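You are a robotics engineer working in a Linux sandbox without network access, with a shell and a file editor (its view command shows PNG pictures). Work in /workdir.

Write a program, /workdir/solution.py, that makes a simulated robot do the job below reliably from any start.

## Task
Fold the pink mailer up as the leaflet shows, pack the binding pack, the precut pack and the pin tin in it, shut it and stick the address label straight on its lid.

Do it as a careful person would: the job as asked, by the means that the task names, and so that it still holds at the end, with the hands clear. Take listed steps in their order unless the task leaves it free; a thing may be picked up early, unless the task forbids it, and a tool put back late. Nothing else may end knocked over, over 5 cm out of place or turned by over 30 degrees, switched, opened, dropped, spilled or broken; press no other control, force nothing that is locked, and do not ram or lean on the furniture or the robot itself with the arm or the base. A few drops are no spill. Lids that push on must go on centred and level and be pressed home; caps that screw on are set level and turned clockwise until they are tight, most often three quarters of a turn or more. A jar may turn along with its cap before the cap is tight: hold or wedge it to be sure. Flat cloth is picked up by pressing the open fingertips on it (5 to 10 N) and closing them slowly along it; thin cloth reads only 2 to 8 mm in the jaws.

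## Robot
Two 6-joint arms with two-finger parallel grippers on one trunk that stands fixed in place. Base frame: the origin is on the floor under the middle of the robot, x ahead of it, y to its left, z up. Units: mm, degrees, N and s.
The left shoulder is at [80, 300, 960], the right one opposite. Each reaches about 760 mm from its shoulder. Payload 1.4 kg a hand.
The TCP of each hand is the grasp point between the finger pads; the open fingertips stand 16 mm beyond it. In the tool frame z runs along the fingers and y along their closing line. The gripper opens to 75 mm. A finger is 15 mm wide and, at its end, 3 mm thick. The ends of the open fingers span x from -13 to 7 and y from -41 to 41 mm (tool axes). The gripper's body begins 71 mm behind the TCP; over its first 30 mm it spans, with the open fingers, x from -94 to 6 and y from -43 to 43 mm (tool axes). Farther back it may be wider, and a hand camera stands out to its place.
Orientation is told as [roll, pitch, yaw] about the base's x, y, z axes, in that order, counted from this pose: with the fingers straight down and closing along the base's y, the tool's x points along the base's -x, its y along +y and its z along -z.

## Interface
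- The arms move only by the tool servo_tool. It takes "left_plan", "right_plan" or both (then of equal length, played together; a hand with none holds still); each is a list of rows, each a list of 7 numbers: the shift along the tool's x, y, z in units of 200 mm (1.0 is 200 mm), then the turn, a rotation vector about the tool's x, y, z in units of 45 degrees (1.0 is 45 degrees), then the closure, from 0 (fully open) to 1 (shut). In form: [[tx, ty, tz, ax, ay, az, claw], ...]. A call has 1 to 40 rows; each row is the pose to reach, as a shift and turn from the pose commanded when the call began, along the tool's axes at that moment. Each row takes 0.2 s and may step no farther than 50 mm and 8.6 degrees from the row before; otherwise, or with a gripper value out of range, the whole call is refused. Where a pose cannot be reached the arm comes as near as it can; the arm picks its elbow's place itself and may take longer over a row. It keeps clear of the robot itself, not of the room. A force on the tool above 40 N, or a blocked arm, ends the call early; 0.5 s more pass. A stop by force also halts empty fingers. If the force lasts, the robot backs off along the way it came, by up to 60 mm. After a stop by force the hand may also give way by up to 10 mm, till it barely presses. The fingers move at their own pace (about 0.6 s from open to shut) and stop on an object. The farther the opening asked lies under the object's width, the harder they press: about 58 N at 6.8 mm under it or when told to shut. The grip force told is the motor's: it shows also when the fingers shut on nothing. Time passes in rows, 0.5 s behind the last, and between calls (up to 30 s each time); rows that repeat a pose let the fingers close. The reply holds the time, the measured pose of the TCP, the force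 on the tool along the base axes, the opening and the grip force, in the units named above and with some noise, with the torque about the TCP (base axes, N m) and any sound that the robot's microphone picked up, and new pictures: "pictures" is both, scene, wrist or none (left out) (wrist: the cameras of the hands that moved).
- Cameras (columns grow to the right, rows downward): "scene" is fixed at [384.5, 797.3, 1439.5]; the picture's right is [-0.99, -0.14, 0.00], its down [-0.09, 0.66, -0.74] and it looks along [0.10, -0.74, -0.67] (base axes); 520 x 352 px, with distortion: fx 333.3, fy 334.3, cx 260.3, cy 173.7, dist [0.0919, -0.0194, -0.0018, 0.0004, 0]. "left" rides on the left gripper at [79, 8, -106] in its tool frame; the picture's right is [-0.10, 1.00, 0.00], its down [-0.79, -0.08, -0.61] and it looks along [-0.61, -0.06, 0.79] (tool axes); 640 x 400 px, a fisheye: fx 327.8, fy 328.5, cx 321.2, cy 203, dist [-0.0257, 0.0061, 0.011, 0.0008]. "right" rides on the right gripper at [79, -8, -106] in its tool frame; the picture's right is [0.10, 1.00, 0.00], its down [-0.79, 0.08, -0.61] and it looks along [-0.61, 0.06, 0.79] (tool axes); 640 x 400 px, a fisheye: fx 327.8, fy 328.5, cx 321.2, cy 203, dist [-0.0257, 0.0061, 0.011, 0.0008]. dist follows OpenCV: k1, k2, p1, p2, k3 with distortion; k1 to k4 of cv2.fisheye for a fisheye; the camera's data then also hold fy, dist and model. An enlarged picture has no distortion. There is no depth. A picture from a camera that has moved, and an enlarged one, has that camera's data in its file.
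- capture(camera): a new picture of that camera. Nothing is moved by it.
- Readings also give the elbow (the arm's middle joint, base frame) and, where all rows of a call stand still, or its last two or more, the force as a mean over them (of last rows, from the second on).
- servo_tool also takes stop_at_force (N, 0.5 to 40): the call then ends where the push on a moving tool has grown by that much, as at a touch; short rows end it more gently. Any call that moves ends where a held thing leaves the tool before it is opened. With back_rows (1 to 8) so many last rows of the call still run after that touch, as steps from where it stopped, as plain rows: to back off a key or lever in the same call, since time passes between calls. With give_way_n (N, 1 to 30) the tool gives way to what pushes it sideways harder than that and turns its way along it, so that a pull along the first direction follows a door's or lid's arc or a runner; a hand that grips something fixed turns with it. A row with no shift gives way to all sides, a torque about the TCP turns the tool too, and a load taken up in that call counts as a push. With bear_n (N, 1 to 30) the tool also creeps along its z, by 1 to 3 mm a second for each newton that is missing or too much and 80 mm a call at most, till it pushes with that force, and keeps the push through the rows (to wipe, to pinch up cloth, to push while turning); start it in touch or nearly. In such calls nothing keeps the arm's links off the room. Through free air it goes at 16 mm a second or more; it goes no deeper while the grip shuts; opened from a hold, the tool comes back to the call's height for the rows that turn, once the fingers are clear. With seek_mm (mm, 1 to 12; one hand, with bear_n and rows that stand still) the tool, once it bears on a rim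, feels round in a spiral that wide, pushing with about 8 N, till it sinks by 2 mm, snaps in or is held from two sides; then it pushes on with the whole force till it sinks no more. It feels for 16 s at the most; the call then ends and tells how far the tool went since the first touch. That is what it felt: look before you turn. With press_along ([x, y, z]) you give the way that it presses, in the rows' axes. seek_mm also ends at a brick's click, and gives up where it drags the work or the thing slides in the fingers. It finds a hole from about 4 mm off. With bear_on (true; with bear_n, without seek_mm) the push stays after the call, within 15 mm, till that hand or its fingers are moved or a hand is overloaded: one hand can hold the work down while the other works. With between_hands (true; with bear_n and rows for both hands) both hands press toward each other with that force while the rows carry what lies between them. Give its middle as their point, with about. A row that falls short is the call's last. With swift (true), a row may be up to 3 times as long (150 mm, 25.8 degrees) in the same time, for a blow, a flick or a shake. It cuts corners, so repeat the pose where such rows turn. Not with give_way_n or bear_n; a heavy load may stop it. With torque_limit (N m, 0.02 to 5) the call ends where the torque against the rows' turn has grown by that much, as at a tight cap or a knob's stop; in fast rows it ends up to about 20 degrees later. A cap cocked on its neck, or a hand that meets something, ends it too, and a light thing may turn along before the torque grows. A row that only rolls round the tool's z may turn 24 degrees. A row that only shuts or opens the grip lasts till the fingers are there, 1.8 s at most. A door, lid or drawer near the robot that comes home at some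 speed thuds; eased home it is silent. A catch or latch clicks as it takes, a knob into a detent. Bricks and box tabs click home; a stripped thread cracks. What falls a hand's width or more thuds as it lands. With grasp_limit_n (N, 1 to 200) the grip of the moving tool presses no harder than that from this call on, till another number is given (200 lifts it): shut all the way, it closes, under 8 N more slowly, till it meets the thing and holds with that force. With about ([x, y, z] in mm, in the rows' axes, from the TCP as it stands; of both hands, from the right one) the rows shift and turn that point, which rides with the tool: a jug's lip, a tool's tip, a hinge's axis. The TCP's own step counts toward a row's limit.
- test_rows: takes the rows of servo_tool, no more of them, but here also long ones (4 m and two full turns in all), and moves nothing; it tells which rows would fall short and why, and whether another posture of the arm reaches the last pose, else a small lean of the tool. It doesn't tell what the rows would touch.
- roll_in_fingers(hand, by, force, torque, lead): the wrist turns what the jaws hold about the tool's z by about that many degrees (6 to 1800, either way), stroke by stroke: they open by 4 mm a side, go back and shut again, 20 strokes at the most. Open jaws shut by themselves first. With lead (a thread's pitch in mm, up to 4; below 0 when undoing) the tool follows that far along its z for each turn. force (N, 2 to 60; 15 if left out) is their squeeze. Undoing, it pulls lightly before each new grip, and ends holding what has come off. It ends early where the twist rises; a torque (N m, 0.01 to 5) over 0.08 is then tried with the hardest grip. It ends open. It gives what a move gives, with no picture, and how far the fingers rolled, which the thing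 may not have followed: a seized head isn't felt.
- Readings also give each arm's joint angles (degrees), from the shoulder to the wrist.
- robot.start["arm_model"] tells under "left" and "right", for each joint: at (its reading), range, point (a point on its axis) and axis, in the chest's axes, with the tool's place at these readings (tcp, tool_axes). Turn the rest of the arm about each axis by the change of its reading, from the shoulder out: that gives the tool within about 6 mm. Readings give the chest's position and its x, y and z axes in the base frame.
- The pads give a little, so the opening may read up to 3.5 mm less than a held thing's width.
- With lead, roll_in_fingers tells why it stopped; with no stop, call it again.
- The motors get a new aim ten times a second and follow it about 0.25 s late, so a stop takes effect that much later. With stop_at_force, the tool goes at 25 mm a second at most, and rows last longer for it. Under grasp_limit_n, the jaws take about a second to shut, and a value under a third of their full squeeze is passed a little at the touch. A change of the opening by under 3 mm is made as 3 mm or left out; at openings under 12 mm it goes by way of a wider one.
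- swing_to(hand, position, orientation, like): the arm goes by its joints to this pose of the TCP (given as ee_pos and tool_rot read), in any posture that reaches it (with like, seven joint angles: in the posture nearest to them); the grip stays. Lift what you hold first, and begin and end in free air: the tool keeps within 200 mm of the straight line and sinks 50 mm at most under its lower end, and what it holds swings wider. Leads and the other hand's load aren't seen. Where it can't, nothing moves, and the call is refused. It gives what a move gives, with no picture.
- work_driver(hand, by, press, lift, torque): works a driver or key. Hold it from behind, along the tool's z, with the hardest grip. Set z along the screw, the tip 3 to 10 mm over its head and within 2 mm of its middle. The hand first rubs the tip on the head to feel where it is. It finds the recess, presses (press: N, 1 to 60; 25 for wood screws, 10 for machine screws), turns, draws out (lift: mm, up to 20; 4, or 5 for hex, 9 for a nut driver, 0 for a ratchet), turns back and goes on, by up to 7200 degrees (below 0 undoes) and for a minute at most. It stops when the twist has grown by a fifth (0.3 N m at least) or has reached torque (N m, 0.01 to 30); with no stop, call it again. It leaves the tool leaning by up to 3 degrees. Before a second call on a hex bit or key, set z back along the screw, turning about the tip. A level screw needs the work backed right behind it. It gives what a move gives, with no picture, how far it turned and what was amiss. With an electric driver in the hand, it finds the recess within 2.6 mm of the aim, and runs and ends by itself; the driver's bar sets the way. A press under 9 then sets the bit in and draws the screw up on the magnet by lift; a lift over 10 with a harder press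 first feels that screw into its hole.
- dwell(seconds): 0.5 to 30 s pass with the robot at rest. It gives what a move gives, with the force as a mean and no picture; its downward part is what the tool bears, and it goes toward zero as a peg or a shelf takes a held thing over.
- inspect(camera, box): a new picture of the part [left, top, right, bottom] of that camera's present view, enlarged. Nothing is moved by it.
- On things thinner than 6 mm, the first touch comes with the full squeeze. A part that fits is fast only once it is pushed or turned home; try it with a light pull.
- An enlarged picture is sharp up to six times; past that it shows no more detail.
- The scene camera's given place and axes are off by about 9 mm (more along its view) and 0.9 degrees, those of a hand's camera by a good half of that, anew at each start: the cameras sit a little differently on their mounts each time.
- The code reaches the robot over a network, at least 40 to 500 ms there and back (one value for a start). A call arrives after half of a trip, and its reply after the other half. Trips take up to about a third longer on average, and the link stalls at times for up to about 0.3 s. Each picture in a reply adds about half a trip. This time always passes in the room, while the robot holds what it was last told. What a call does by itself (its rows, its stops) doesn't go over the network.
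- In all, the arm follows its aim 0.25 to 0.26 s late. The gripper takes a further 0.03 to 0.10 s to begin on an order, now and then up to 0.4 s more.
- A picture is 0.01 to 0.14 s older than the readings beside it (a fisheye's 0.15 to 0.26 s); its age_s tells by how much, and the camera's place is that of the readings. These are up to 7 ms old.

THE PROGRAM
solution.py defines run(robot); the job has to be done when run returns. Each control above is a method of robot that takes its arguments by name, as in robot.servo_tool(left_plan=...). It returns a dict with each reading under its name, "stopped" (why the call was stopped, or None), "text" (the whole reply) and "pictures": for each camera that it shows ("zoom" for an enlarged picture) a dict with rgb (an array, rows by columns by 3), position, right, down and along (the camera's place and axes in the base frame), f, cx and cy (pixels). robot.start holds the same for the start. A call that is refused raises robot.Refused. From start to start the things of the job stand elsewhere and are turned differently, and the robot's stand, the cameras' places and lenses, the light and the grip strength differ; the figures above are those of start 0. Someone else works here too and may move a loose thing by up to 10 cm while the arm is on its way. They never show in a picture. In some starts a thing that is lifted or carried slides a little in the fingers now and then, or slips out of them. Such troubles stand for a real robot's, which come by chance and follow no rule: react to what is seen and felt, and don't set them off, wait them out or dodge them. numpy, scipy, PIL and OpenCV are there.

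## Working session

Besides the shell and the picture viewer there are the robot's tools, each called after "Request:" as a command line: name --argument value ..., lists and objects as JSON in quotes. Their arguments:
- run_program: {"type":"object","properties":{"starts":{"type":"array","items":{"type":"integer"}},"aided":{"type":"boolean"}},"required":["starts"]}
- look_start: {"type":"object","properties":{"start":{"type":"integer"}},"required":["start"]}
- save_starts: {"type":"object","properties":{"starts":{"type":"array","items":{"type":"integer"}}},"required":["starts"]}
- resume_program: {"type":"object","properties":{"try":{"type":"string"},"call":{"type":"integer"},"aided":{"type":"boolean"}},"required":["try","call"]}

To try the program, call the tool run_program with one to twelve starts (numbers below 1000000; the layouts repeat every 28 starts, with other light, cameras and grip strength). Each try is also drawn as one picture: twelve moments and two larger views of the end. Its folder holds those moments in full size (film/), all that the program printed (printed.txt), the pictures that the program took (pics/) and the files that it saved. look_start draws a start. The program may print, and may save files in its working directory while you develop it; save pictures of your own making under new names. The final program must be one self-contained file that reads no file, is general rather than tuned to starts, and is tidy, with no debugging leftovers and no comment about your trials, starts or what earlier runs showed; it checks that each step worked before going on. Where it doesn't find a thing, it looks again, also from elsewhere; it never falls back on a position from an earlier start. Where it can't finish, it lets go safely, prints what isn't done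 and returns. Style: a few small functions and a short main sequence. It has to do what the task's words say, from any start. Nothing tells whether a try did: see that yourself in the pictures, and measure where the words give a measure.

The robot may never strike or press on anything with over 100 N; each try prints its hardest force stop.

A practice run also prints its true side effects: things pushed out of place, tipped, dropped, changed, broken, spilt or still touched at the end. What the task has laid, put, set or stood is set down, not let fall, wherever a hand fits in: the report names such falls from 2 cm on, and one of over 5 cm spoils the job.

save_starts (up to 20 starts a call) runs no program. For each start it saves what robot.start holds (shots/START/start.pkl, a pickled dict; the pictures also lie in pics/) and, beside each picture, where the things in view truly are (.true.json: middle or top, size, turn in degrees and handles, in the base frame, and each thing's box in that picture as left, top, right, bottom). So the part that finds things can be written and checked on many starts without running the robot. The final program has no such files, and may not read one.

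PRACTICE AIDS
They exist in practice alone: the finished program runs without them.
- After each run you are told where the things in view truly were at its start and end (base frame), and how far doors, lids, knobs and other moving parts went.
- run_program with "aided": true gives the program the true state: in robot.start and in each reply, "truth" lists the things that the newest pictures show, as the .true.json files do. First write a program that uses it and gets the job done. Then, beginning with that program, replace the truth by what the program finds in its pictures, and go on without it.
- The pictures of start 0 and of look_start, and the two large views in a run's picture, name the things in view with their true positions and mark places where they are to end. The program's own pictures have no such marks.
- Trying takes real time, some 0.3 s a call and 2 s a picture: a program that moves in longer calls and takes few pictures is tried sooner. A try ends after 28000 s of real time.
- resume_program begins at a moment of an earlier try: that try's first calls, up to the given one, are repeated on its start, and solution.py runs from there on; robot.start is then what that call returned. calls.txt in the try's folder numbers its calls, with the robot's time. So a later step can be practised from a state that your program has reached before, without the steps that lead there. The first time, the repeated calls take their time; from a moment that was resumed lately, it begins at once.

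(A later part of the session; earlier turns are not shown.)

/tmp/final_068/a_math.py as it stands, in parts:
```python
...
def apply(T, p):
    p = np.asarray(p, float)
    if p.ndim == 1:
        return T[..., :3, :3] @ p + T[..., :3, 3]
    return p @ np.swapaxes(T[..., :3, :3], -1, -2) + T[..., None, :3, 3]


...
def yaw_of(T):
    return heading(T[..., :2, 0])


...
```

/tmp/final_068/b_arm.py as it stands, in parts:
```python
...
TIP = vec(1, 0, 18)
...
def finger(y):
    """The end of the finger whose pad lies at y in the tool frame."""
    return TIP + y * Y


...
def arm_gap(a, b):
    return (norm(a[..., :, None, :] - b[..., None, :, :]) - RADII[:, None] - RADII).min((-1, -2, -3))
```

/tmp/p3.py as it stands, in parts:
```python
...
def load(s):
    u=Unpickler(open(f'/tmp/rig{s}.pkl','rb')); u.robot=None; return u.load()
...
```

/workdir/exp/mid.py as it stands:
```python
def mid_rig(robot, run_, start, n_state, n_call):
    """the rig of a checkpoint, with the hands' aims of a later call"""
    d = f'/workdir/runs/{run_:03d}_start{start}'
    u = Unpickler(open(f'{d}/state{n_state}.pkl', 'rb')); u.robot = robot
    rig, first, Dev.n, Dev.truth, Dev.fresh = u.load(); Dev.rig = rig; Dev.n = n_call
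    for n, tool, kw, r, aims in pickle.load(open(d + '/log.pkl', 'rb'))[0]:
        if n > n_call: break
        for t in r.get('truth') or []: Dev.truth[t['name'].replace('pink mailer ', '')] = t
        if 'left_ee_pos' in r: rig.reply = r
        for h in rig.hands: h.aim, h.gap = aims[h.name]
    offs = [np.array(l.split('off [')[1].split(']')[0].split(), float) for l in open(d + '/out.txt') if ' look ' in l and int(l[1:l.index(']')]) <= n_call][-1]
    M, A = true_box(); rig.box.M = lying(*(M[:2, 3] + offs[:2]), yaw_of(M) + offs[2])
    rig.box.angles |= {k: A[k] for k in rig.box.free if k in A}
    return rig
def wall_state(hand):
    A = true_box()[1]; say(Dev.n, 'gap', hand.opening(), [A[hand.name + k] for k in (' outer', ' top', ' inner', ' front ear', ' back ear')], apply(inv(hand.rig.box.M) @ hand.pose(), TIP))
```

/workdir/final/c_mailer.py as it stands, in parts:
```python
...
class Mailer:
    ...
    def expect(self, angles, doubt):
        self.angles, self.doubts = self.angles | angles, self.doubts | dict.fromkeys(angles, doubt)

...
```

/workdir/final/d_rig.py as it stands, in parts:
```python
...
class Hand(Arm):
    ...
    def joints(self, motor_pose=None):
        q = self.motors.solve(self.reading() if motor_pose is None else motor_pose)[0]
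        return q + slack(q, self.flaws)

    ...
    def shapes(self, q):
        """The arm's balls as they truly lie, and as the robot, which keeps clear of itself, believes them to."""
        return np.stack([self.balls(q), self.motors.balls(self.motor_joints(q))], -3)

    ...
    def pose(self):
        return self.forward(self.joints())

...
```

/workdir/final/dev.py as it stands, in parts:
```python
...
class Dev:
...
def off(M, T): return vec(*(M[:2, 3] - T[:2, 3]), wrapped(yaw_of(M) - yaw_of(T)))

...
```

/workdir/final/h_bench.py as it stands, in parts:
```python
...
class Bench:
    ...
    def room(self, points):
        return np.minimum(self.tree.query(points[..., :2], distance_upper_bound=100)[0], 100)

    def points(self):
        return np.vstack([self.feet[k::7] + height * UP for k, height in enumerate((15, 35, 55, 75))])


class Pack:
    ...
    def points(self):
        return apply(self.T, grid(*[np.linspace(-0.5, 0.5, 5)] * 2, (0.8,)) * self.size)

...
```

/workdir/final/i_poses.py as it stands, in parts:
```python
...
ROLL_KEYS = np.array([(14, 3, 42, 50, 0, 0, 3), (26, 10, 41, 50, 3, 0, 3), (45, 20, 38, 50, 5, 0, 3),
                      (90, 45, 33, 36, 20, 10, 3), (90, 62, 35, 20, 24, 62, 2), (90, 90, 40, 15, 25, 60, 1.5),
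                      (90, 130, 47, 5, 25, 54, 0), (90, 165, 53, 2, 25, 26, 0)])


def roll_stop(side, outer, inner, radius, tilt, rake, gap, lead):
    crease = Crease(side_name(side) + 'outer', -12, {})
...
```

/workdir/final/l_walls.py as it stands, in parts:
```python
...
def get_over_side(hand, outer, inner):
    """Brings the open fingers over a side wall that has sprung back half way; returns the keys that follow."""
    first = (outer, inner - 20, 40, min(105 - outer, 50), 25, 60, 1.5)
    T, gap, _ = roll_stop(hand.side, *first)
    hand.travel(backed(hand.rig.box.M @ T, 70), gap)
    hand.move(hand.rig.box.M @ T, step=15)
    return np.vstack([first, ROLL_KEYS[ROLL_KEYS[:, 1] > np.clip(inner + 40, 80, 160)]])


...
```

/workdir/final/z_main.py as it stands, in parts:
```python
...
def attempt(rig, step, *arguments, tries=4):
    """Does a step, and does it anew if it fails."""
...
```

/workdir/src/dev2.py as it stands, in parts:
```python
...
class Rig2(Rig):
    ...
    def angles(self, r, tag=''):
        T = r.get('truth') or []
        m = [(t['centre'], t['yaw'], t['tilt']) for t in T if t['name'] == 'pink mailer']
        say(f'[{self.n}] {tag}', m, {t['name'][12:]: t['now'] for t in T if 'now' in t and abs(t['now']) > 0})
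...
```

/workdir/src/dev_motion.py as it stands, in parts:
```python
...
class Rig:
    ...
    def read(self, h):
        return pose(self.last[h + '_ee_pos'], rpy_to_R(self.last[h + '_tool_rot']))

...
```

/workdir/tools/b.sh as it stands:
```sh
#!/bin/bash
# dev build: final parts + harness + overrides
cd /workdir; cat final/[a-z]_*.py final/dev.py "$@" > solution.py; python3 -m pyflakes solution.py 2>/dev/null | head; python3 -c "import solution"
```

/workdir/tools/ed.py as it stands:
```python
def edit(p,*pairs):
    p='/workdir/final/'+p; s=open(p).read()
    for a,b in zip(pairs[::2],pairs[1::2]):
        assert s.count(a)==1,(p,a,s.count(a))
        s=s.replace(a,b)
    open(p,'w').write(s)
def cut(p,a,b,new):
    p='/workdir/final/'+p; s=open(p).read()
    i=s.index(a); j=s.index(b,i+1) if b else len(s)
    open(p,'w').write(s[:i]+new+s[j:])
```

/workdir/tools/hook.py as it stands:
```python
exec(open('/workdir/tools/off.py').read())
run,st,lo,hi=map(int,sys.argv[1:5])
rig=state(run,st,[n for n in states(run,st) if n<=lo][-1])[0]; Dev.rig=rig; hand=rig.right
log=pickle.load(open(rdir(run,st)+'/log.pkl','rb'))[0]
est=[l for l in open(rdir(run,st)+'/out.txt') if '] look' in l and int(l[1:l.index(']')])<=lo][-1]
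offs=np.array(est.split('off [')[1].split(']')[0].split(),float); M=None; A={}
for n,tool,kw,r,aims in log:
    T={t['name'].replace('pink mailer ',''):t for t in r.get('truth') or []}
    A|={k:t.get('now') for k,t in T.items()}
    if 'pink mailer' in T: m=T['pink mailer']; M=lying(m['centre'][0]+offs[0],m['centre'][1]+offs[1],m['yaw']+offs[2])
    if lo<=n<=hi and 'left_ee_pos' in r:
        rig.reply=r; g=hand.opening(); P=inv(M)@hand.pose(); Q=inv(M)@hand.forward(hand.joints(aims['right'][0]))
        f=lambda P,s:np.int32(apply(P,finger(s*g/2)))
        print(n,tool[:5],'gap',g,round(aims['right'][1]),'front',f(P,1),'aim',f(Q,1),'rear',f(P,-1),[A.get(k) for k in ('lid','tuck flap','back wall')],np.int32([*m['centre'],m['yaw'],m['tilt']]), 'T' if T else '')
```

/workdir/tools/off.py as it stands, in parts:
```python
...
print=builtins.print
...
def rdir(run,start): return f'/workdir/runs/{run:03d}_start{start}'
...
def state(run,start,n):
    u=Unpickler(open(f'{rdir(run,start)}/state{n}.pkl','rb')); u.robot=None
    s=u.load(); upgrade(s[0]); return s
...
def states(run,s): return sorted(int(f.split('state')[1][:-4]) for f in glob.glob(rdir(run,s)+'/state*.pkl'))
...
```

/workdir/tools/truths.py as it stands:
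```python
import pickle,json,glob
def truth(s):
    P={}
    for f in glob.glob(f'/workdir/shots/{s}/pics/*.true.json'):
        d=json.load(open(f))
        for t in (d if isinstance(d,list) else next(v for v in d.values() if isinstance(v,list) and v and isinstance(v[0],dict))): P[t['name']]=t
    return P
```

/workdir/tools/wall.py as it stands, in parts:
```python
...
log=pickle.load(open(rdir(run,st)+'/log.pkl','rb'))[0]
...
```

```bash
cd /workdir && cut -c1-200 runs/074_start42/out.txt; python3 tools/wall.py 72 42 706 716 right
```

```text
675 gap 16.6 [89.3, 94.8, 71.4, 89.5, 89.5] [ 83.8 -12.6  17.6]
676 gap 27.6 [89.2, 94.5, 65.2, 89.5, 89.5] [ 84.4 -11.7  18.1]
677 gap 5.8 [89.7, 74.7, 105.5, 89.5, 89.5] [ 89.5 -12.5  18.5]
   [678] *** {'heard': 'click, click'}
678 gap 6.4 [89.6, 88.6, 91.8, 89.5, 89.5] [ 90.1 -13.5  16.1]
707 tip [177.3 -39.9 102.3] aim [176.4 -41.5 102.1] gap 60.0/60 F [ 1. -1.  1.] out=51 wal=60 inn=42 fro=88? bac=85? [451.0, 73.0, 741.0] 0  
709 tip [130.4 -12.9  60.7] aim [127.8 -11.9  61.4] gap 60.0/60 F [ 1. -1.  2.] out=51 wal=60 inn=42 fro=88 bac=85 [451.0, 73.0, 741.0] 0  
711 tip [103.9 -11.3  57.5] aim [102.5 -11.9  58.2] gap 51.0/52 F [ 0. -1. -3.] out=52 wal=61 inn=42 fro=88 bac=86 [451.0, 73.0, 741.0] 0  
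712 tip [ 87.  -10.1  51.1] aim [ 85.9 -12.4  44. ] gap 43.3/43 F [ 7. -3.  5.] out=68 wal=50 inn=64 fro=89 bac=109 [451.0, 74.0, 741.0] 0  
713 tip [ 82.1 -11.9  51.3] aim [ 97.3 -24.8  15.6] gap 43.3/34 F [ 8. -5. 13.] out=75 wal=47 inn=65 fro=88 bac=138 [456.0, 82.0, 741.0] 0  
714 tip [ 82.2 -11.   54. ] aim [113.2 -27.1  -3.1] gap 43.4/26 F [ 9. -6. 20.] out=78 wal=32 inn=79 fro=89 bac=140 [456.0, 82.0, 741.0] 0  
716 tip [ 81.6 -10.5  54.4] aim [113.2 -27.1  -3.1] gap 43.4/26 F [ 5. -4. 18.] out=78 wal=35 inn=76 fro=89 bac=140 [456.0, 82.0, 741.0] 0  
```

```bash
cd /workdir && cat > /tmp/ed1.py <<'EOF'
exec(open('tools/ed.py').read())
edit('l_walls.py','''    return np.vstack([first, ROLL_KEYS[ROLL_KEYS[:, 1] > np.clip(inner + 40, 80, 160)]])
''','''    return np.vstack([first, REROLL_KEYS])
''')
edit('i_poses.py','''(90, 165, 53, 2, 25, 26, 0)])
''','''(90, 165, 53, 2, 25, 26, 0)])
# A wall that has sprung back is first set upright by the outer finger.
REROLL_KEYS = np.array([(90, 85, 40, 20, 25, 50, 1.5), (90, 130, 47, 5, 25, 46, 0), ROLL_KEYS[-1]])
''')
EOF
python3 /tmp/ed1.py
cat > exp/f1.py <<'EOF'
def run(robot):
    rig = mid_rig(robot, 72, 42, 583, 694)
    for h in rig.hands: h.hold = None
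    rig.box.expect({k: rig.box.angles[k] for k in ('right outer', 'right top', 'right inner')}, 5)
    try: attempt(rig, build_side, -1, tries=2)
    finally: pickle.dump((Dev.log, Dev.looks), open('log.pkl', 'wb'))
EOF
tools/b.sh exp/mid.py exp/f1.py
```

```text
(no output)
```

Request:
resume_program --try "072_start42" --call 694 --aided true

```text
start 42: the program ran to its end; ended at 1438 s after 78 calls; force stops 0; side effects: swap box left side is still touched; swap box left inner is still touched; picture: runs/075_start42/film.png
truly, at the start (base frame, mm): pink mailer middle [495.0, 171.0, 741.0], turned -156.0 degrees; binding pack middle [400.0, -237.0, 748.0], turned 116.0 degrees; pink mailer inside top [496.0, 167.0, 742.0], turned -156.0 degrees; precut pack middle [354.0, 319.0, 748.0], turned -120.0 degrees; pin tin middle [478.0, 367.0, 748.0], turned -148.0 degrees; address label middle [523.0, -287.0, 815.0], turned -94.0 degrees; pink mailer front wall middle [459.0, 252.0, 741.0], turned to 0.0 degrees (shut 90.0, open 0.0); pink mailer right front ear middle [352.0, 204.0, 741.0], turned to -0.0 degrees (shut 90.0, open 0.0); pink mailer right outer wall middle [381.0, 121.0, 741.0], turned to -0.0 degrees (shut 90.0, open 0.0); pink mailer left front ear middle [567.0, 298.0, 741.0], turned to -0.0 degrees (shut 90.0, open 0.0); pink mailer right wall top middle [350.0, 108.0, 741.0], turned to 0.0 degrees (shut 90.0, open 0.0); pink mailer right inner wall middle [320.0, 94.0, 741.0], turned to 0.0 degrees (shut 90.0, open 0.0); pink mailer right back ear middle [423.0, 43.0, 741.0], turned to 0.0 degrees (shut 90.0, open 0.0); pink mailer left outer wall middle [609.0, 221.0, 741.0], turned to -0.0 degrees (shut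 90.0, open 0.0); pink mailer right lid wing middle [467.0, -37.0, 741.0], turned to 0.0 degrees (shut 90.0, open 0.0); pink mailer back wall middle [531.0, 89.0, 741.0], turned to -0.0 degrees (shut 90.0, open 0.0)
truly, at the end (base frame, mm): pink mailer middle [451.0, 75.0, 741.0], turned -106.0 degrees; binding pack middle [324.0, -348.0, 748.0], turned 148.0 degrees; pink mailer inside top [455.0, 74.0, 742.0], turned -106.0 degrees; precut pack middle [350.0, 494.0, 748.0], turned 28.0 degrees; pin tin middle [491.0, 489.0, 748.0], turned -65.0 degrees; address label middle [523.0, -287.0, 815.0], turned -94.0 degrees; pink mailer left front ear middle [443.0, 172.0, 771.0], turned to 89.6 degrees (shut 90.0, open 0.0); pink mailer left inner wall middle [475.0, 160.0, 773.0], turned to 91.6 degrees (shut 90.0, open 0.0); pink mailer left outer wall middle [476.0, 165.0, 772.0], turned to 89.8 degrees (shut 90.0, open 0.0); pink mailer left wall top middle [475.0, 163.0, 803.0], turned to 88.9 degrees (shut 90.0, open 0.0); pink mailer right wall top middle [426.0, -13.0, 803.0], turned to 88.3 degrees (shut 90.0, open 0.0); pink mailer left back ear middle [507.0, 154.0, 771.0], turned to 89.6 degrees (shut 90.0, open 0.0); pink mailer right front ear middle [394.0, -4.0, 771.0], turned to 89.5 degrees (shut 90.0, open 0.0); pink mailer right inner wall middle [427.0, -11.0, 773.0], turned to 92.1 degrees (shut 90.0, open 0.0); pink mailer right outer wall middle [426.0, -15.0, 772.0], turned to 89.6 degrees (shut 90.0, open 0.0); pink mailer right back ear middle [458.0, -22.0, 771.0], turned to 89.5 degrees (shut 90.0, open 0.0)
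truly, parts that move: pink mailer front wall turns from 90 (shut) to 0 (open) degrees: 0 at the start, 0 to 88.8 on the way, 88.8 at the end; pink mailer right front ear turns from 90 (shut) to 0 (open) degrees: -0 at the start, -0 to 90.3 on the way, 89.5 at the end; pink mailer right outer wall turns from 90 (shut) to 0 (open) degrees: -0 at the start, -0 to 90.4 on the way, 89.6 at the end; pink mailer left front ear turns from 90 (shut) to 0 (open) degrees: -0 at the start, -0 to 89.8 on the way, 89.6 at the end; pink mailer right wall top turns from 90 (shut) to 0 (open) degrees: 0 at the start, 0 to 97.6 on the way, 88.3 at the end; pink mailer right inner wall turns from 90 (shut) to 0 (open) degrees: 0 at the start, 0 to 108 on the way, 92.1 at the end; pink mailer right back ear turns from 90 (shut) to 0 (open) degrees: 0 at the start, 0 to 90.5 on the way, 89.5 at the end; pink mailer left outer wall turns from 90 (shut) to 0 (open) degrees: -0 at the start, -0 to 90.2 on the way, 89.8 at the end
```

```bash
cd /workdir && cut -c1-200 runs/075_start42/out.txt; echo; grep -h "peek hook_lid" runs/072*/out.txt | cut -c1-140; echo; for s in 0 7 9 11 21 27 29 30 44 53; do grep "label" runs/072_start$s/out.txt | grep "in box" | tail -1 | cut -c1-150; done; echo; grep -h "put .* in box" runs/072*/out.txt | awk '{print $3,$4,$(NF-3),$(NF-2),$(NF-1),$NF}' | grep -v "[0-9][0-9][0-9]\." | sort | head -50; sed -n '/== 4 /,/== 6 /p' runs/072_start0/out.txt | tail -12 | cut -c1-170; sed -n '/== 5 /,/== 6 /p' runs/072_start42/out.txt | cut -c1-170
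```

```text
[699] look 244/0.79 true [ 452   76  741 -106    0] off [-1.   9.4  1.9] ro=52 rt=60 ri=42 rbe=85 lid=-46
[706] look 123/0.91 true [ 451   74  741 -106    0] off [-2.1  7.9  1.8] ro=52 rt=60 ri=42 rbe=85 lid=-46
[710] peek fold_side true [ 451   74  741 -106    0] off [-2.1  7.9  1.8] ro=51 rt=60 ri=42 rbe=85 lid=-46
[723] peek fold_side true [ 451   74  741 -106    0] off [-2.1  7.9  1.8] ro=90(52) rt=60(45) ri=42 rbe=90(85) lid=-46
   [723] !!! the right wall did not roll over ['build_side:1928', 'fold_side:1900']
[734] look 162/0.87 true [ 456   89  741 -107    0] off [-0.9  8.8  1.3] ro=52(55) rt=60(6) ri=42(92) rbe=86 lid=-46
[739] look 232/0.72 true [ 456   89  741 -107    0] off [-0.8  8.8  1.2] ro=52(55) rt=60(3) ri=42(95) rbe=86 lid=-46
[747] look 117/0.94 true [ 452   76  741 -106    0] off [-2.6  7.8  1.9] ro=52(55) rt=60(1) ri=42(96) rbe=86 lid=-46
[751] peek fold_side true [ 452   76  741 -106    0] off [-2.6  7.8  1.9] ro=51(55) rt=60(1) ri=42(96) rbe=86 lid=-46
[764] peek fold_side true [ 451   76  741 -106    0] off [-1.6  7.8  1.9] ro=89(52) rt=98(45) ri=68(45) rbe=90(85) lid=-46
   [767] *** {'heard': 'click, click'}
[772] look 197/0.93 true [ 451   75  741 -106    0] off [-0.6  8.7  2. ] lid=-46

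[866] peek hook_lid true [439 -70 741 -79   0] off [-17.2 -12.4  -1.6] lw=91 lid=70(45) tuck=112(69) rw=90
[920] peek hook_lid true [446 -45 741 -80   0] off [-14.2  -3.4  -0.4] rw=88 lid=69(45) lw=92 tuck=107(66)
[851] peek hook_lid true [428 -71 741 -78   0] off [ 4.4 13.9  2.3] lw=93 lid=68(45) tuck=117(68) rw=91
[805] peek hook_lid true [436 -20 741 -75   0] off [ -3.  -13.9  -1.8] lw=91 lid=69(45) tuck=120(72) rw=91
[869] peek hook_lid true [437 -24 741 -79   0] off [-1.5  0.  -0.1] lid=69(45) tuck=118(71) lw=92 rw=91
[866] peek hook_lid true [435 -57 741 -76   0] off [-0.8  1.8  0.5] rw=89 lid=70(45) lw=93 tuck=118(70)
[873] peek hook_lid true [436 -37 741 -76   0] off [-8.2 -5.5 -1.4] tuck=112(71) lid=70(45) rw=93 lw=92
[931] peek hook_lid true [406 -55 741 -82   0] off [13.5  1.6  0.9] rw=88 lw=90 lid=70(45) tuck=114(67)
[847] peek hook_lid true [449 -55 741 -78   0] off [-9.  -1.6  0.1] rw=91 lid=72(45) tuck=103(67) lw=90
[838] peek hook_lid true [445 -73 741 -78   0] off [-8.5  3.7  0.3] rw=91 lw=94 lid=68(45) tuck=120(70)
[924] peek hook_lid true [442 -66 741 -79   0] off [-15.8   5.    0.9] rw=89 lid=70(45) tuck=116(68) lw=94

[965] label [441.0, -74.0, 802.0] -79.0 tilt 2 in box [ 2.3  1.6 62. ] 0.0 off [-12.3  -8.5  -3.7] 0.86 gap 6.7
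[941] label [443.0, -77.0, 802.0] -78.0 tilt 2 in box [ 4.7 -1.9 62. ] 1.0 off [-9.9  3.4 -0.8] 0.90 gap 6.4
[1028] label [441.0, -70.0, 802.0] -79.0 tilt 2 in box [ 2.6 -2.5 62. ] 0.0 off [-16.3   6.3  -1.2] 0.86 gap 6.8
[1023] label [448.0, -48.0, 802.0] -79.0 tilt 2 in box [ 2.1  0.6 62. ] 1.0 off [-8.1  0.1 -1.8] 0.91 gap 6.4
[954] label [428.0, -71.0, 802.0] -77.0 tilt 2 in box [-0. -0. 62.] 1.0 off [ 3.5 15.8  0.2] 0.85 gap 6.7
[903] label [436.0, -22.0, 802.0] -74.0 tilt 2 in box [ 1.  -0.3 62. ] 1.0 off [ -0.6 -15.1  -2.7] 0.90 gap 6.8
[971] label [437.0, -27.0, 802.0] -79.0 tilt 2 in box [ 2.1  0.6 62. ] 1.0 off [-3.2 -0.6  1.3] 0.83 gap 6.7
[970] label [429.0, -64.0, 802.0] -77.0 tilt 2 in box [ 3.2 -3.8 62. ] 0.0 off [-1.4  3.3 -1.3] 0.88 gap 6.6
[975] label [434.0, -41.0, 802.0] -76.0 tilt 2 in box [ 2.5 -2.6 62. ] 1.0 off [-2.8 -1.7  0.3] 0.87 gap 6.8
[952] label [442.0, -59.0, 802.0] -78.0 tilt 2 in box [ 0.7 -6.3 62. ] 0.0 off [-3.8  6.4 -2.4] 0.86 gap 6.6

binding pack 4.4 6.2 10. ]
binding pack 5. 11.3 10. ]
binding pack 6.2 4.7 10. ]
binding pack 6.5 4.4 10. ]
binding pack 7.3 4.4 10. ]
binding pack 7.9 4.8 10. ]
binding pack 8.2 5.8 10. ]
binding pack 8.3 5.4 10. ]
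binding pack 8.3 5.4 10. ]
binding pack 8.3 5.6 10. ]
binding pack [ 5. 7. 10.]
pin tin [43.9 1.4 10. ]
pin tin [46.1 0.4 10. ]
pin tin [47.1 2.7 10. ]
pin tin [48.3 2.6 10. ]
pin tin [49.1 1.4 10. ]
pin tin [49.2 -0.1 10. ]
pin tin [49.8 -1.4 10. ]
pin tin [50.6 2.5 10. ]
pin tin [52.5 2.9 10. ]
pin tin [53.1 2.7 10. ]
pin tin [54. 3.2 10. ]
precut pack [-45.9 2.4 10. ]
precut pack [-46. 2.8 10. ]
precut pack [-46.1 1.2 10. ]
precut pack [-46.5 2.5 10. ]
precut pack [-46.9 4.4 10. ]
precut pack [-47.8 1. 10. ]
precut pack [-48.4 3.1 10. ]
precut pack [-48.6 2.2 10. ]
precut pack [-49.2 1.8 10. ]
precut pack [-49.3 2.6 10. ]
precut pack [-50. 1.3 10. ]
[322] look 389/0.88 true [479  48 741   6   0] off [-10.9  -9.8  -1.5] lt=-4(0) lo=3 li=-9(0) front=25
[343] peek fold_front true [479  48 741   6   0] off [-10.9  -9.8  -1.5] li=-5(0) front=136(45)
[351] look 478/0.92 true [479  49 741   6   0] off [ -9.5 -11.1  -1.5] li=-5(0) front=82
== 5 raise the front wall done: call 353 t=774 cpu=26 mem=214
[358] look 417/0.93 true [479  49 741   6   0] off [-10.  -10.9  -1.5] li=-5(0) front=82
[372] look 400/0.83 true [414 127 742 -41   0] off [ -8.2 -10.4  -1. ] li=-6(0) front=82
[382] look 246/0.87 true [425 140 743 -48   1] off [ -6.4 -13.1  -0.8] li=-6(0)
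[389] hang [-5.7 14.2 -0.2 -0.3 -0.4  0.6] true [429 137 781 -48  16] off [-10.4 -10.1  -0.8] li=-6(0) front=84(87) rt=7(0) ri=6(0)
[429] peek fold_back true [405 119 741 -50   0] off [13.6  7.9  1.2] li=-6(0) lbe=-65(0) front=95(87) back=128(45) rbe=-65(0) lid=-86(-20)
   [432] *** {'the right forearm leant on something, up to 4 N': ''}
[446] look 149/0.84 true [412 126 741 -49   0] off [-5.9 -7.2 -1.4] li=-6(0) lbe=-43(-25) front=93(89) back=83(88) rbe=-43(-25) lid=-31(-34)
== 6 raise the back wall done: call 446 t=954 cpu=28 mem=214
== 5 raise the front wall done: call 379 t=718 cpu=27 mem=214
[384] look 283/0.88 true [436  88 741  11   0] off [-1.6  8.9  1.4] front=82
[398] look 319/0.82 true [409  26 741 -51   0] off [-0.3  8.8  1.2] front=82
[404] look 220/0.95 true [397  12 741 -63   0] off [0.3 9.  1. ] 
[412] hang [ 20.2  -3.5 -15.9  -1.1 -10.   -3.3] true [404   2 759 -65   6] off [-6.7 19.   3. ] front=81(89)
   [416] !!! the left hand missed the lid ['fold_back:1799', 'take_lid:1786']
[427] look 289/0.97 true [403   2 741 -65   0] off [-0.4  9.5  1.1] front=81(89)
[432] look 389/0.92 true [403   2 741 -65   0] off [0.8 9.4 1.7] front=81
[441] look 190/0.93 true [396  13 743 -64   1] off [ 0.7 10.4  1.5] front=86
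[448] hang [ 7.8 -6.1  2.5  0.  -1.  -1.2] true [398   9 780 -64  15] off [-1.3 14.4  1.5] front=83(89) rt=7(0) ri=6(0)
[489] peek fold_back true [388  10 741 -65   0] off [ 8.7 13.4  2.5] rbe=-75(0) back=145(45) lid=-84(-20) lbe=-75(0)
[499] look 207/0.79 true [389  10 741 -65   0] off [0.  8.5 1.3] rbe=-46 lid=-43 lbe=-46(-25)
== 6 raise the back wall done: call 499 t=924 cpu=32 mem=214
```

```bash
cd /workdir && cp runs/072_start42/state583.pkl runs/075_start42/; python3 tools/wall.py 75 42 707 723 right; echo; python3 tools/wall.py 75 42 750 764 right; rm runs/075_start42/state583.pkl; cat > /tmp/e9.py <<'EOF'
exec(open('/workdir/tools/off.py').read())
run,st,a,b=map(int,sys.argv[1:5])
rig=state(run,st,[n for n in states(run,st) if n<=a][-1])[0]
print({k:np.int32([*M[:2,3],yaw_of(M)]).tolist() for k,M in rig.places.items()},rig.bench.edge)
things=cKDTree(rig.bench.points())
for n,tool,kw,r,aims in pickle.load(open(rdir(run,st)+'/log.pkl','rb'))[0]:
    if 'left_ee_pos' in r: rig.reply=r
    if a<=n<=b and tool=='servo_tool':
        sh=[h.shapes(h.joints()) for h in rig.hands]
        print(n,[ (np.int32(apply(h.pose(),TIP)).tolist(),np.int32(h.room(h.joints(),0,things)).tolist(),np.int32(r[h.name+'_wrist_force']).tolist()) for h in rig.hands],'gap',int(arm_gap(*sh)),np.int32(rig.right.joints()),[k for k in r if 'leant' in k])
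EOF
python3 /tmp/e9.py 72 0 420 436
```

```text
707 tip [177.2 -40.9 102.4] aim [176.  -41.7 102.2] gap 60.0/60 F [0. 1. 1.] out=51 wal=60 inn=42 fro=88? bac=85? [451.0, 74.0, 741.0] 0  
709 tip [131.  -12.9  60.2] aim [127.5 -12.1  61.4] gap 60.0/60 F [ 2. -1.  2.] out=51 wal=60 inn=42 fro=88 bac=85 [451.0, 74.0, 741.0] 0  
711 tip [116.4 -11.8  62.1] aim [114.4 -12.1  65.4] gap 57.0/58 F [ 0.  0. -2.] out=51 wal=60 inn=42 fro=88 bac=85 [451.0, 74.0, 741.0] 0  
712 tip [101.1 -11.3  66.8] aim [ 99.1 -11.   69.5] gap 54.0/55 F [ 0. -1. -1.] out=55 wal=60 inn=42 fro=88 bac=86 [451.0, 74.0, 741.0] 0  
713 tip [ 87.2 -10.2  70.3] aim [ 85.4 -11.   68.6] gap 51.1/52 F [2. 0. 0.] out=69 wal=60 inn=42 fro=88 bac=88 [451.0, 74.0, 741.0] 0  
714 tip [69.5 -8.3 70.7] aim [ 74.1 -14.   61. ] gap 51.0/50 F [ 4. -3.  3.] out=86 wal=60 inn=42 fro=89 bac=89 [451.0, 74.0, 741.0] 0  
715 tip [65.8 -8.4 68.7] aim [ 78.1 -17.2  47.3] gap 48.0/49 F [ 3. -1.  6.] out=90 wal=60 inn=42 fro=90 bac=90 [451.0, 74.0, 741.0] 0  
716 tip [65.4 -8.4 66.3] aim [ 85.2 -21.1  32.2] gap 48.0/48 F [ 3. -2. 11.] out=90 wal=60 inn=42 fro=90 bac=90 [451.0, 74.0, 741.0] 0  
717 tip [66.2 -7.  64.6] aim [ 86.1 -20.9  25.1] gap 48.0/47 F [ 2. -2. 13.] out=90 wal=60 inn=42 fro=90 bac=90 [451.0, 74.0, 741.0] 0  
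718 tip [66.5 -2.1 62.7] aim [ 87.2 -20.6  18.6] gap 45.0/46 F [ 3. -2. 13.] out=90 wal=60 inn=42 fro=90 bac=90 [451.0, 74.0, 741.0] 0  
719 tip [67.8 -1.7 61.8] aim [ 87.5 -20.6  12.9] gap 42.1/41 F [ 6. -4. 16.] out=90 wal=60 inn=42 fro=90 bac=90 [451.0, 74.0, 741.0] 0  
720 tip [71.   0.3 61.3] aim [ 88.7 -20.6   7.6] gap 36.2/36 F [ 3. -2. 17.] out=90 wal=60 inn=42 fro=90 bac=90 [451.0, 74.0, 741.0] 0  
721 tip [74.2  2.4 60.9] aim [ 91.  -20.6   3.1] gap 29.8/31 F [ 6. -5. 19.] out=90 wal=60 inn=42 fro=90 bac=90 [451.0, 74.0, 741.0] 0  
722 tip [75.2 11.8 60.5] aim [ 94.7 -20.6  -0.8] gap 25.9/26 F [ 3. -2. 20.] out=90 wal=60 inn=42 fro=90 bac=90 [451.0, 74.0, 741.0] 0  

750 tip [125.1 -13.7  62.7] aim [122.8 -12.   63. ] gap 59.8/60 F [ 3. -1.  2.] out=51 wal=60 inn=42 fro=88 bac=86 [452.0, 76.0, 741.0] 0  
752 tip [113.5 -14.3  62.9] aim [110.7 -12.   66.1] gap 56.8/58 F [ 0. -0. -0.] out=51 wal=60 inn=42 fro=88 bac=86 [452.0, 76.0, 741.0] 0  
753 tip [ 99.  -13.1  66.1] aim [ 96.4 -11.7  69. ] gap 53.8/55 F [ 0. -1.  0.] out=58 wal=60 inn=42 fro=88 bac=86 [452.0, 76.0, 741.0] 0  
754 tip [ 85.7 -12.3  67.5] aim [ 83.9 -11.5  68.1] gap 53.8/52 F [ 3. -2.  2.] out=70 wal=60 inn=42 fro=88 bac=88 [452.0, 76.0, 741.0] 0  
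755 tip [ 76.2 -12.6  63.8] aim [ 73.4 -12.5  62.9] gap 50.8/50 F [ 4. -3. -1.] out=79 wal=60 inn=42 fro=89 bac=88 [452.0, 76.0, 741.0] 0  
756 tip [ 73.6 -14.2  54.8] aim [ 71.3 -14.   54.3] gap 47.9/49 F [ 2. -1.  0.] out=82 wal=61 inn=42 fro=89 bac=89 [452.0, 76.0, 741.0] 0  
757 tip [ 71.6 -13.1  47.8] aim [ 70.8 -13.8  47. ] gap 47.9/48 F [ 3. -2.  1.] out=83 wal=68 inn=45 fro=89 bac=89 [452.0, 76.0, 741.0] 0  
758 tip [ 71.2 -12.4  43. ] aim [ 72.4 -13.3  39.7] gap 47.9/47 F [ 3. -2.  1.] out=83 wal=66 inn=53 fro=89 bac=89 [452.0, 76.0, 741.0] 0  
759 tip [ 71.6 -10.8  38.1] aim [ 76.8 -13.9  30.7] gap 44.9/46 F [ 3. -3.  2.] out=85 wal=63 inn=63 fro=89 bac=89 [452.0, 76.0, 741.0] 0  
760 tip [ 74.3 -11.7  28.5] aim [ 82.2 -15.4  21.1] gap 41.9/41 F [-0.  1.  1.] out=87 wal=72 inn=65 fro=89 bac=89 [452.0, 76.0, 741.0] 0  
761 tip [ 80.3 -13.7  18.3] aim [ 87.4 -15.4  14.6] gap 36.2/36 F [-1.  1.  0.] out=89 wal=88 inn=65 fro=90 bac=89 [452.0, 76.0, 741.0] 0  
762 tip [ 82.8 -12.6  16.4] aim [ 90.1 -13.6  12.1] gap 32.3/31 F [ 1. -2.  0.] out=89 wal=92 inn=66 fro=90 bac=90 [452.0, 76.0, 741.0] 0  
763 tip [ 85.5 -11.1  13.8] aim [ 94.1 -12.4   8.3] gap 26.4/26 F [-0.  0.  1.] out=89 wal=98 inn=68 fro=90 bac=90 [451.0, 76.0, 741.0] 0  
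{'front': [478, 34, 7], 'regrip': [404, 114, -42], 'back': [419, 130, -49], 'left': [444, 130, -72], 'right': [410, -60, -107], 'packing': [389, 0, -80], 'shutting': [419, -80, -80]} [290.     0.02]
420 [([397, 185, 855], [55, 108, 96], [-4, -4, 10]), ([388, 20, 767], [27, 63, 98], [0, -1, 13])] gap 89 [ 39  58  62  65  64 -91] []
421 [([389, 178, 855], [48, 108, 79], [-8, -2, 14]), ([388, 20, 767], [27, 63, 99], [0, -1, 12])] gap 82 [ 39  58  62  65  64 -91] []
422 [([388, 177, 854], [47, 108, 77], [-8, -2, 14]), ([388, 21, 767], [27, 63, 98], [0, 0, 13])] gap 81 [ 39  58  62  65  64 -90] []
423 [([388, 177, 853], [47, 108, 76], [-7, -3, 14]), ([389, 21, 767], [27, 63, 99], [0, 0, 13])] gap 81 [ 39  58  62  65  64 -91] []
424 [([388, 176, 852], [46, 108, 76], [-9, -6, 12]), ([389, 21, 767], [27, 63, 99], [0, 0, 12])] gap 80 [ 39  58  62  65  64 -90] []
425 [([382, 170, 851], [40, 108, 63], [-10, 0, 21]), ([389, 21, 767], [27, 63, 99], [0, 0, 13])] gap 76 [ 39  58  62  65  64 -90] []
426 [([381, 169, 850], [38, 108, 60], [-11, 0, 13]), ([389, 21, 767], [27, 63, 99], [0, -1, 12])] gap 75 [ 39  58  62  65  64 -90] []
427 [([380, 168, 848], [37, 108, 60], [-7, -3, 11]), ([389, 22, 767], [27, 63, 99], [0, 0, 14])] gap 75 [ 39  58  62  65  64 -90] []
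428 [([380, 167, 847], [36, 108, 59], [-6, -6, 11]), ([390, 23, 767], [27, 63, 99], [0, 0, 13])] gap 74 [ 39  58  62  64  64 -90] []
431 [([391, 174, 863], [53, 108, 85], [0, 0, 0]), ([394, 27, 767], [27, 62, 99], [0, 0, 11])] gap 72 [ 39  58  62  63  64 -89] []
432 [([392, 175, 863], [53, 108, 86], [-2, -3, 0]), ([394, 27, 767], [27, 62, 99], [-1, 0, 10])] gap 73 [ 39  58  62  63  64 -89] ['the right forearm leant on something, up to 4 N']
433 [([392, 175, 863], [53, 108, 86], [-5, -1, 7]), ([395, 28, 767], [27, 62, 99], [0, -1, 12])] gap 73 [ 39  58  62  63  64 -89] []
434 [([393, 176, 863], [53, 108, 86], [-2, -3, 3]), ([395, 28, 767], [27, 62, 99], [0, 0, 11])] gap 74 [ 39  58  62  63  64 -89] []
435 [([411, 192, 877], [68, 108, 111], [-4, -6, 7]), ([397, 29, 767], [28, 61, 99], [0, 0, 14])] gap 87 [ 39  58  62  63  64 -89] []
436 [([412, 193, 878], [70, 108, 112], [-3, -3, 6]), ([397, 30, 767], [28, 61, 99], [0, 0, 11])] gap 88 [ 39  58  62  63  64 -89] []
```

```bash
cd /workdir && cat > /tmp/ed1.py <<'EOF'
exec(open('tools/ed.py').read())
edit('i_poses.py','''(90, 85, 40, 20, 25, 50, 1.5), (90, 130, 47, 5, 25, 46, 0)''','''(90, 98, 40, 32, 25, 54, 1.5), (90, 130, 47, 12, 25, 50, 0)''')
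EOF
python3 /tmp/ed1.py; tools/b.sh exp/mid.py exp/f1.py
```

```text
(no output)
```

Request:
resume_program --try "072_start42" --call 694 --aided true

```text
start 42: the program ran to its end; ended at 1366 s after 38 calls; force stops 0; side effects: swap box left side is still touched; swap box left inner is still touched; picture: runs/076_start42/film.png
truly, at the start (base frame, mm): pink mailer middle [495.0, 171.0, 741.0], turned -156.0 degrees; binding pack middle [400.0, -237.0, 748.0], turned 116.0 degrees; pink mailer inside top [496.0, 167.0, 742.0], turned -156.0 degrees; precut pack middle [354.0, 319.0, 748.0], turned -120.0 degrees; pin tin middle [478.0, 367.0, 748.0], turned -148.0 degrees; address label middle [523.0, -287.0, 815.0], turned -94.0 degrees; pink mailer front wall middle [459.0, 252.0, 741.0], turned to 0.0 degrees (shut 90.0, open 0.0); pink mailer right front ear middle [352.0, 204.0, 741.0], turned to -0.0 degrees (shut 90.0, open 0.0); pink mailer right outer wall middle [381.0, 121.0, 741.0], turned to -0.0 degrees (shut 90.0, open 0.0); pink mailer left front ear middle [567.0, 298.0, 741.0], turned to -0.0 degrees (shut 90.0, open 0.0); pink mailer right wall top middle [350.0, 108.0, 741.0], turned to 0.0 degrees (shut 90.0, open 0.0); pink mailer right inner wall middle [320.0, 94.0, 741.0], turned to 0.0 degrees (shut 90.0, open 0.0); pink mailer right back ear middle [423.0, 43.0, 741.0], turned to 0.0 degrees (shut 90.0, open 0.0); pink mailer left outer wall middle [609.0, 221.0, 741.0], turned to -0.0 degrees (shut 90.0, open 0.0); pink mailer right lid wing middle [467.0, -37.0, 741.0], turned to 0.0 degrees (shut 90.0, open 0.0); pink mailer back wall middle [531.0, 89.0, 741.0], turned to -0.0 degrees (shut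 90.0, open 0.0)
truly, at the end (base frame, mm): pink mailer middle [450.0, 73.0, 741.0], turned -106.0 degrees; binding pack middle [324.0, -348.0, 748.0], turned 148.0 degrees; pink mailer inside top [454.0, 72.0, 742.0], turned -106.0 degrees; precut pack middle [350.0, 494.0, 748.0], turned 28.0 degrees; pin tin middle [491.0, 489.0, 748.0], turned -65.0 degrees; address label middle [523.0, -287.0, 815.0], turned -94.0 degrees; pink mailer left inner wall middle [475.0, 158.0, 773.0], turned to 91.5 degrees (shut 90.0, open 0.0); pink mailer left outer wall middle [476.0, 162.0, 772.0], turned to 89.8 degrees (shut 90.0, open 0.0); pink mailer left front ear middle [444.0, 169.0, 771.0], turned to 89.5 degrees (shut 90.0, open 0.0); pink mailer left wall top middle [475.0, 160.0, 803.0], turned to 89.0 degrees (shut 90.0, open 0.0); pink mailer right wall top middle [425.0, -15.0, 803.0], turned to 88.1 degrees (shut 90.0, open 0.0); pink mailer left back ear middle [506.0, 151.0, 770.0], turned to 89.6 degrees (shut 90.0, open 0.0); pink mailer right front ear middle [393.0, -6.0, 771.0], turned to 89.5 degrees (shut 90.0, open 0.0); pink mailer right inner wall middle [425.0, -13.0, 773.0], turned to 92.3 degrees (shut 90.0, open 0.0); pink mailer right outer wall middle [424.0, -17.0, 772.0], turned to 89.6 degrees (shut 90.0, open 0.0); pink mailer right back ear middle [456.0, -24.0, 770.0], turned to 89.5 degrees (shut 90.0, open 0.0)
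truly, parts that move: pink mailer front wall turns from 90 (shut) to 0 (open) degrees: 0 at the start, 0 to 88.7 on the way, 88.7 at the end; pink mailer right front ear turns from 90 (shut) to 0 (open) degrees: -0 at the start, -0 to 89.5 on the way, 89.5 at the end; pink mailer right outer wall turns from 90 (shut) to 0 (open) degrees: -0 at the start, -0 to 89.8 on the way, 89.6 at the end; pink mailer left front ear turns from 90 (shut) to 0 (open) degrees: -0 at the start, -0 to 89.6 on the way, 89.5 at the end; pink mailer right wall top turns from 90 (shut) to 0 (open) degrees: 0 at the start, 0 to 88.1 on the way, 88.1 at the end; pink mailer right inner wall turns from 90 (shut) to 0 (open) degrees: 0 at the start, 0 to 106.5 on the way, 92.3 at the end; pink mailer right back ear turns from 90 (shut) to 0 (open) degrees: 0 at the start, 0 to 109.7 on the way, 89.5 at the end; pink mailer left outer wall turns from 90 (shut) to 0 (open) degrees: -0 at the start, -0 to 90.1 on the way, 89.8 at the end
```

```bash
cd /workdir && cut -c1-200 runs/076_start42/out.txt; cp runs/072_start42/state583.pkl runs/076_start42/; python3 tools/wall.py 76 42 707 728 right;  rm runs/076_start42/state583.pkl
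```

```text
[699] look 238/0.73 true [ 452   76  741 -106    0] off [-1.1  9.1  1.7] ro=52(55) rt=60 ri=42 rbe=85 lid=-46
[707] look 115/0.93 true [ 451   74  741 -106    0] off [-2.6  7.4  1.6] ro=52(55) rt=60 ri=42 rbe=85 lid=-46
[711] peek fold_side true [ 451   74  741 -106    0] off [-2.6  7.4  1.6] ro=51(55) rt=60 ri=42 rbe=85 lid=-46
[724] peek fold_side true [ 451   74  741 -106    0] off [-2.6  7.4  1.6] ro=89(52) rt=86(45) ri=83(45) rbe=90(85) lid=-46
   [727] *** {'heard': 'click, click'}
[732] look 200/0.90 true [ 450   73  741 -106    0] off [-0.6  9.1  1.5] back=87(92) lid=-46Traceback (most recent call last):
  File "/workdir/tools/wall.py", line 15, in <module>
    print(n,'tip',apply(T,TIP).round(1),'aim',apply(A,TIP).round(1),'gap %.1f/%.0f'%(hand.opening(),aims[side][1]),'F',np.round(M[:3,:3].T@r[side+'_wrist_force'],0),' '.join(f"{k[6:9]}={tr[k][1]['now']:.0f}{'' if tr[k][0]==n else '?'}" for k in (side+' outer wall',side+' wall top',side+' inner wall',side+' front ear',side+' back ear')),m['centre'],m['tilt'],r.get('heard') or '',kw.get('grasp_limit_n',''))
                                                                                                                                                                     ~~~~~~~~^^^^^^^^^^^^^^^^^^^^^^^^^^^^^^^^^^^^^^^^^^^^^^^^^^^^^^^^^^^^^^^^^^^^^^^^^^^^^^^^^^^^^^^^^^^^^^^^^^^^^^^^^^^^^^^^^^^^^^^^^^^^^^^^^^^^^^^^^^^^^^^^^^^^^^^^^^^^^^^^^^^^
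  File "/workdir/tools/wall.py", line 15, in <genexpr>
    print(n,'tip',apply(T,TIP).round(1),'aim',apply(A,TIP).round(1),'gap %.1f/%.0f'%(hand.opening(),aims[side][1]),'F',np.round(M[:3,:3].T@r[side+'_wrist_force'],0),' '.join(f"{k[6:9]}={tr[k][1]['now']:.0f}{'' if tr[k][0]==n else '?'}" for k in (side+' outer wall',side+' wall top',side+' inner wall',side+' front ear',side+' back ear')),m['centre'],m['tilt'],r.get('heard') or '',kw.get('grasp_limit_n',''))
                                                                                                                                                                                          ~~^^^
KeyError: 'right back ear'
```

```bash
cd /workdir && for s in 0 11 44 53 27; do sed -n '/== 15 /,/== 16 /p' runs/072_start$s/out.txt | cut -c1-140; done; grep -il "refus" runs/06[7-9]*/out.txt runs/07*/out.txt; python3 tools/hook.py 72 53 833 850 | cut -c1-200
```

```text
== 15 fold the left wing done: call 825 t=1818 cpu=40 mem=214
[832] look 288/0.90 true [433 -73 741 -79   0] off [-11.4  -8.   -1.6] lw=91 lid=-8 tuck=67 rw=90
[838] look 218/0.84 true [433 -73 741 -79   0] off [-11.7  -8.   -1.5] lw=91 lid=-8 tuck=67 rw=90
[846] look 147/0.78 true [433 -73 741 -79   0] off [-11.2  -9.4  -1.6] lw=91 lid=-8 tuck=67 rw=90
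[866] peek hook_lid true [439 -70 741 -79   0] off [-17.2 -12.4  -1.6] lw=91 lid=70(45) tuck=112(69) rw=90
[883] look 116/0.98 true [439 -71 741 -79   0] off [-12.7  -8.5  -1.5] lw=91 lid=91 tuck=89 rw=90
== 16 shut the lid done: call 883 t=1946 cpu=43 mem=214
== 15 fold the left wing done: call 877 t=1708 cpu=47 mem=214
[884] look 242/0.90 true [440 -49 741 -81   0] off [-9.4  1.3  0.5] rw=87 lid=-4 lw=92 tuck=64
[889] look 239/0.88 true [440 -49 741 -81   0] off [-8.6  0.4  0.4] rw=87 lid=-4 lw=92 tuck=64
[898] look 168/0.87 true [440 -49 741 -81   0] off [-8.2  0.6  0.6] rw=87 lid=-4 lw=92 tuck=64
[920] peek hook_lid true [446 -45 741 -80   0] off [-14.2  -3.4  -0.4] rw=88 lid=69(45) lw=92 tuck=107(66)
[940] look 97/0.99 true [447 -46 741 -80   0] off [-9.6  0.1  0.1] rw=89 lid=91(85) lw=92 tuck=89
== 16 shut the lid done: call 940 t=1822 cpu=48 mem=214
== 15 fold the left wing done: call 827 t=1564 cpu=40 mem=213
[834] look 252/0.89 true [430 -41 741 -77   0] off [-2.7 -1.2 -0.3] tuck=70 lid=-7 rw=93 lw=92
[840] look 248/0.87 true [430 -41 741 -77   0] off [-3.7 -1.2 -0.3] tuck=70 lid=-7 rw=93 lw=92
[849] look 226/0.84 true [430 -41 741 -77   0] off [-2.2 -1.5 -0.4] tuck=70 lid=-7 rw=93 lw=92
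[873] peek hook_lid true [436 -37 741 -76   0] off [-8.2 -5.5 -1.4] tuck=112(71) lid=70(45) rw=93 lw=92
[890] look 135/0.96 true [436 -38 741 -77   0] off [-3.9 -1.6 -0.2] tuck=89 lid=91 rw=93 lw=92
== 16 shut the lid done: call 890 t=1675 cpu=42 mem=213
== 15 fold the left wing done: call 803 t=1542 cpu=51 mem=214
[810] look 289/0.91 true [442 -61 741 -78   0] off [-3.   4.4  0.1] rw=91 lid=-7 tuck=66 lw=90
[816] look 202/0.76 true [442 -61 741 -78   0] off [-2.6  6.   0. ] rw=91 lid=-7 tuck=66 lw=90
[824] look 131/0.71 true [442 -61 741 -78   0] off [-2.   4.4  0.1] rw=91 lid=-7 tuck=66 lw=90
[847] peek hook_lid true [449 -55 741 -78   0] off [-9.  -1.6  0.1] rw=91 lid=72(45) tuck=103(67) lw=90
[867] look 128/0.98 true [448 -57 741 -79   0] off [-4.3  5.7  0.4] rw=91 lid=91 tuck=89 lw=90
== 16 shut the lid done: call 867 t=1658 cpu=54 mem=214
== 15 fold the left wing done: call 762 t=1450 cpu=39 mem=214
[769] look 233/0.97 true [434 -22 741 -75   0] off [ -1.6 -11.8  -1.7] lw=91 lid=-6 tuck=70 rw=91
[775] look 162/0.79 true [434 -22 741 -75   0] off [  0.5 -14.   -2.1] lw=91 lid=-6 tuck=70 rw=91
[784] look 165/0.87 true [434 -22 741 -75   0] off [ -1.  -11.9  -1.8] lw=91 lid=-6 tuck=70 rw=91
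[805] peek hook_lid true [436 -20 741 -75   0] off [ -3.  -13.9  -1.8] lw=91 lid=69(45) tuck=120(72) rw=91
[823] look 120/0.99 true [437 -21 741 -75   0] off [ -1.  -14.1  -2.3] lw=91 lid=91 tuck=89 rw=91
== 16 shut the lid done: call 823 t=1559 cpu=42 mem=214
833 servo gap 29.0 31 front [ 26  -4 145] aim [ 23  -5 141] rear [ 26  24 149] [21.3, 115.8, 89.9] [442 -59 741 -78   0] T
834 servo gap 29.0 31 front [ 26  -6 143] aim [ 23  -8 138] rear [ 26  21 147] [23.0, 114.6, 89.9] [442 -59 741 -78   0] T
835 servo gap 29.0 31 front [ 27  -8 142] aim [ 24  -9 136] rear [ 27  20 146] [24.0, 114.7, 89.9] [442 -59 741 -78   0] T
836 servo gap 31.7 32 front [ 28 -24 128] aim [ 24 -21 125] rear [ 28   7 131] [36.0, 113.0, 89.9] [442 -58 741 -78   0] T
837 servo gap 31.7 32 front [ 27 -24 129] aim [ 24 -19 127] rear [ 27   7 132] [35.7, 113.0, 89.9] [443 -58 741 -78   0] T
838 servo gap 31.4 32 front [ 27 -23 129] aim [ 25 -18 128] rear [ 27   7 133] [35.3, 112.1, 89.9] [445 -57 741 -78   0] T
839 servo gap 31.7 31 front [ 27 -31 120] aim [ 26 -30 119] rear [ 27   0 127] [42.2, 111.0, 89.9] [448 -55 741 -78   0] T
840 servo gap 31.7 31 front [ 28 -31 120] aim [ 28 -33 119] rear [ 28   0 127] [42.2, 111.0, 89.9] [448 -55 741 -78   0] T
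841 servo gap 31.7 31 front [ 28 -32 120] aim [ 28 -35 119] rear [ 28  -1 127] [42.1, 110.8, 89.9] [448 -55 741 -78   0] T
842 servo gap 31.7 32 front [ 28 -40 109] aim [ 29 -43 107] rear [ 28 -10 120] [48.5, 110.3, 89.9] [448 -55 741 -78   0] T
843 servo gap 31.7 32 front [ 28 -46  96] aim [ 30 -49  94] rear [ 28 -18 111] [56.5, 109.4, 89.9] [448 -55 741 -78   0] T
844 servo gap 31.7 32 front [ 28 -50  81] aim [ 31 -53  80] rear [ 28 -25 100] [64.5, 108.1, 89.9] [448 -55 741 -78   0] T
845 servo gap 31.7 31 front [ 30 -52  71] aim [ 31 -54  67] rear [ 31 -30  94] [69.7, 105.6, 89.9] [448 -55 741 -78   0] T
846 servo gap 31.4 31 front [ 29 -55  68] aim [ 30 -55  65] rear [ 29 -33  91] [71.7, 103.0, 89.9] [449 -55 741 -78   0] T
848 servo gap 31.4 31 front [ 28 -55  68] aim [ 29 -56  65] rear [ 28 -33  91] [71.8, 102.6, 89.9] [450 -56 741 -78   0] T
849 servo gap 40.6 40 front [ 28 -65  66] aim [ 28 -66  68] rear [ 27 -31  88] [73.2, 102.0, 89.9] [449 -56 741 -78   0] T
850 servo gap 46.5 46 front [ 29 -78  72] aim [ 29 -78  70] rear [ 29 -35  89] [73.2, 102.0, 89.9] [449 -56 741 -78   0] T
```

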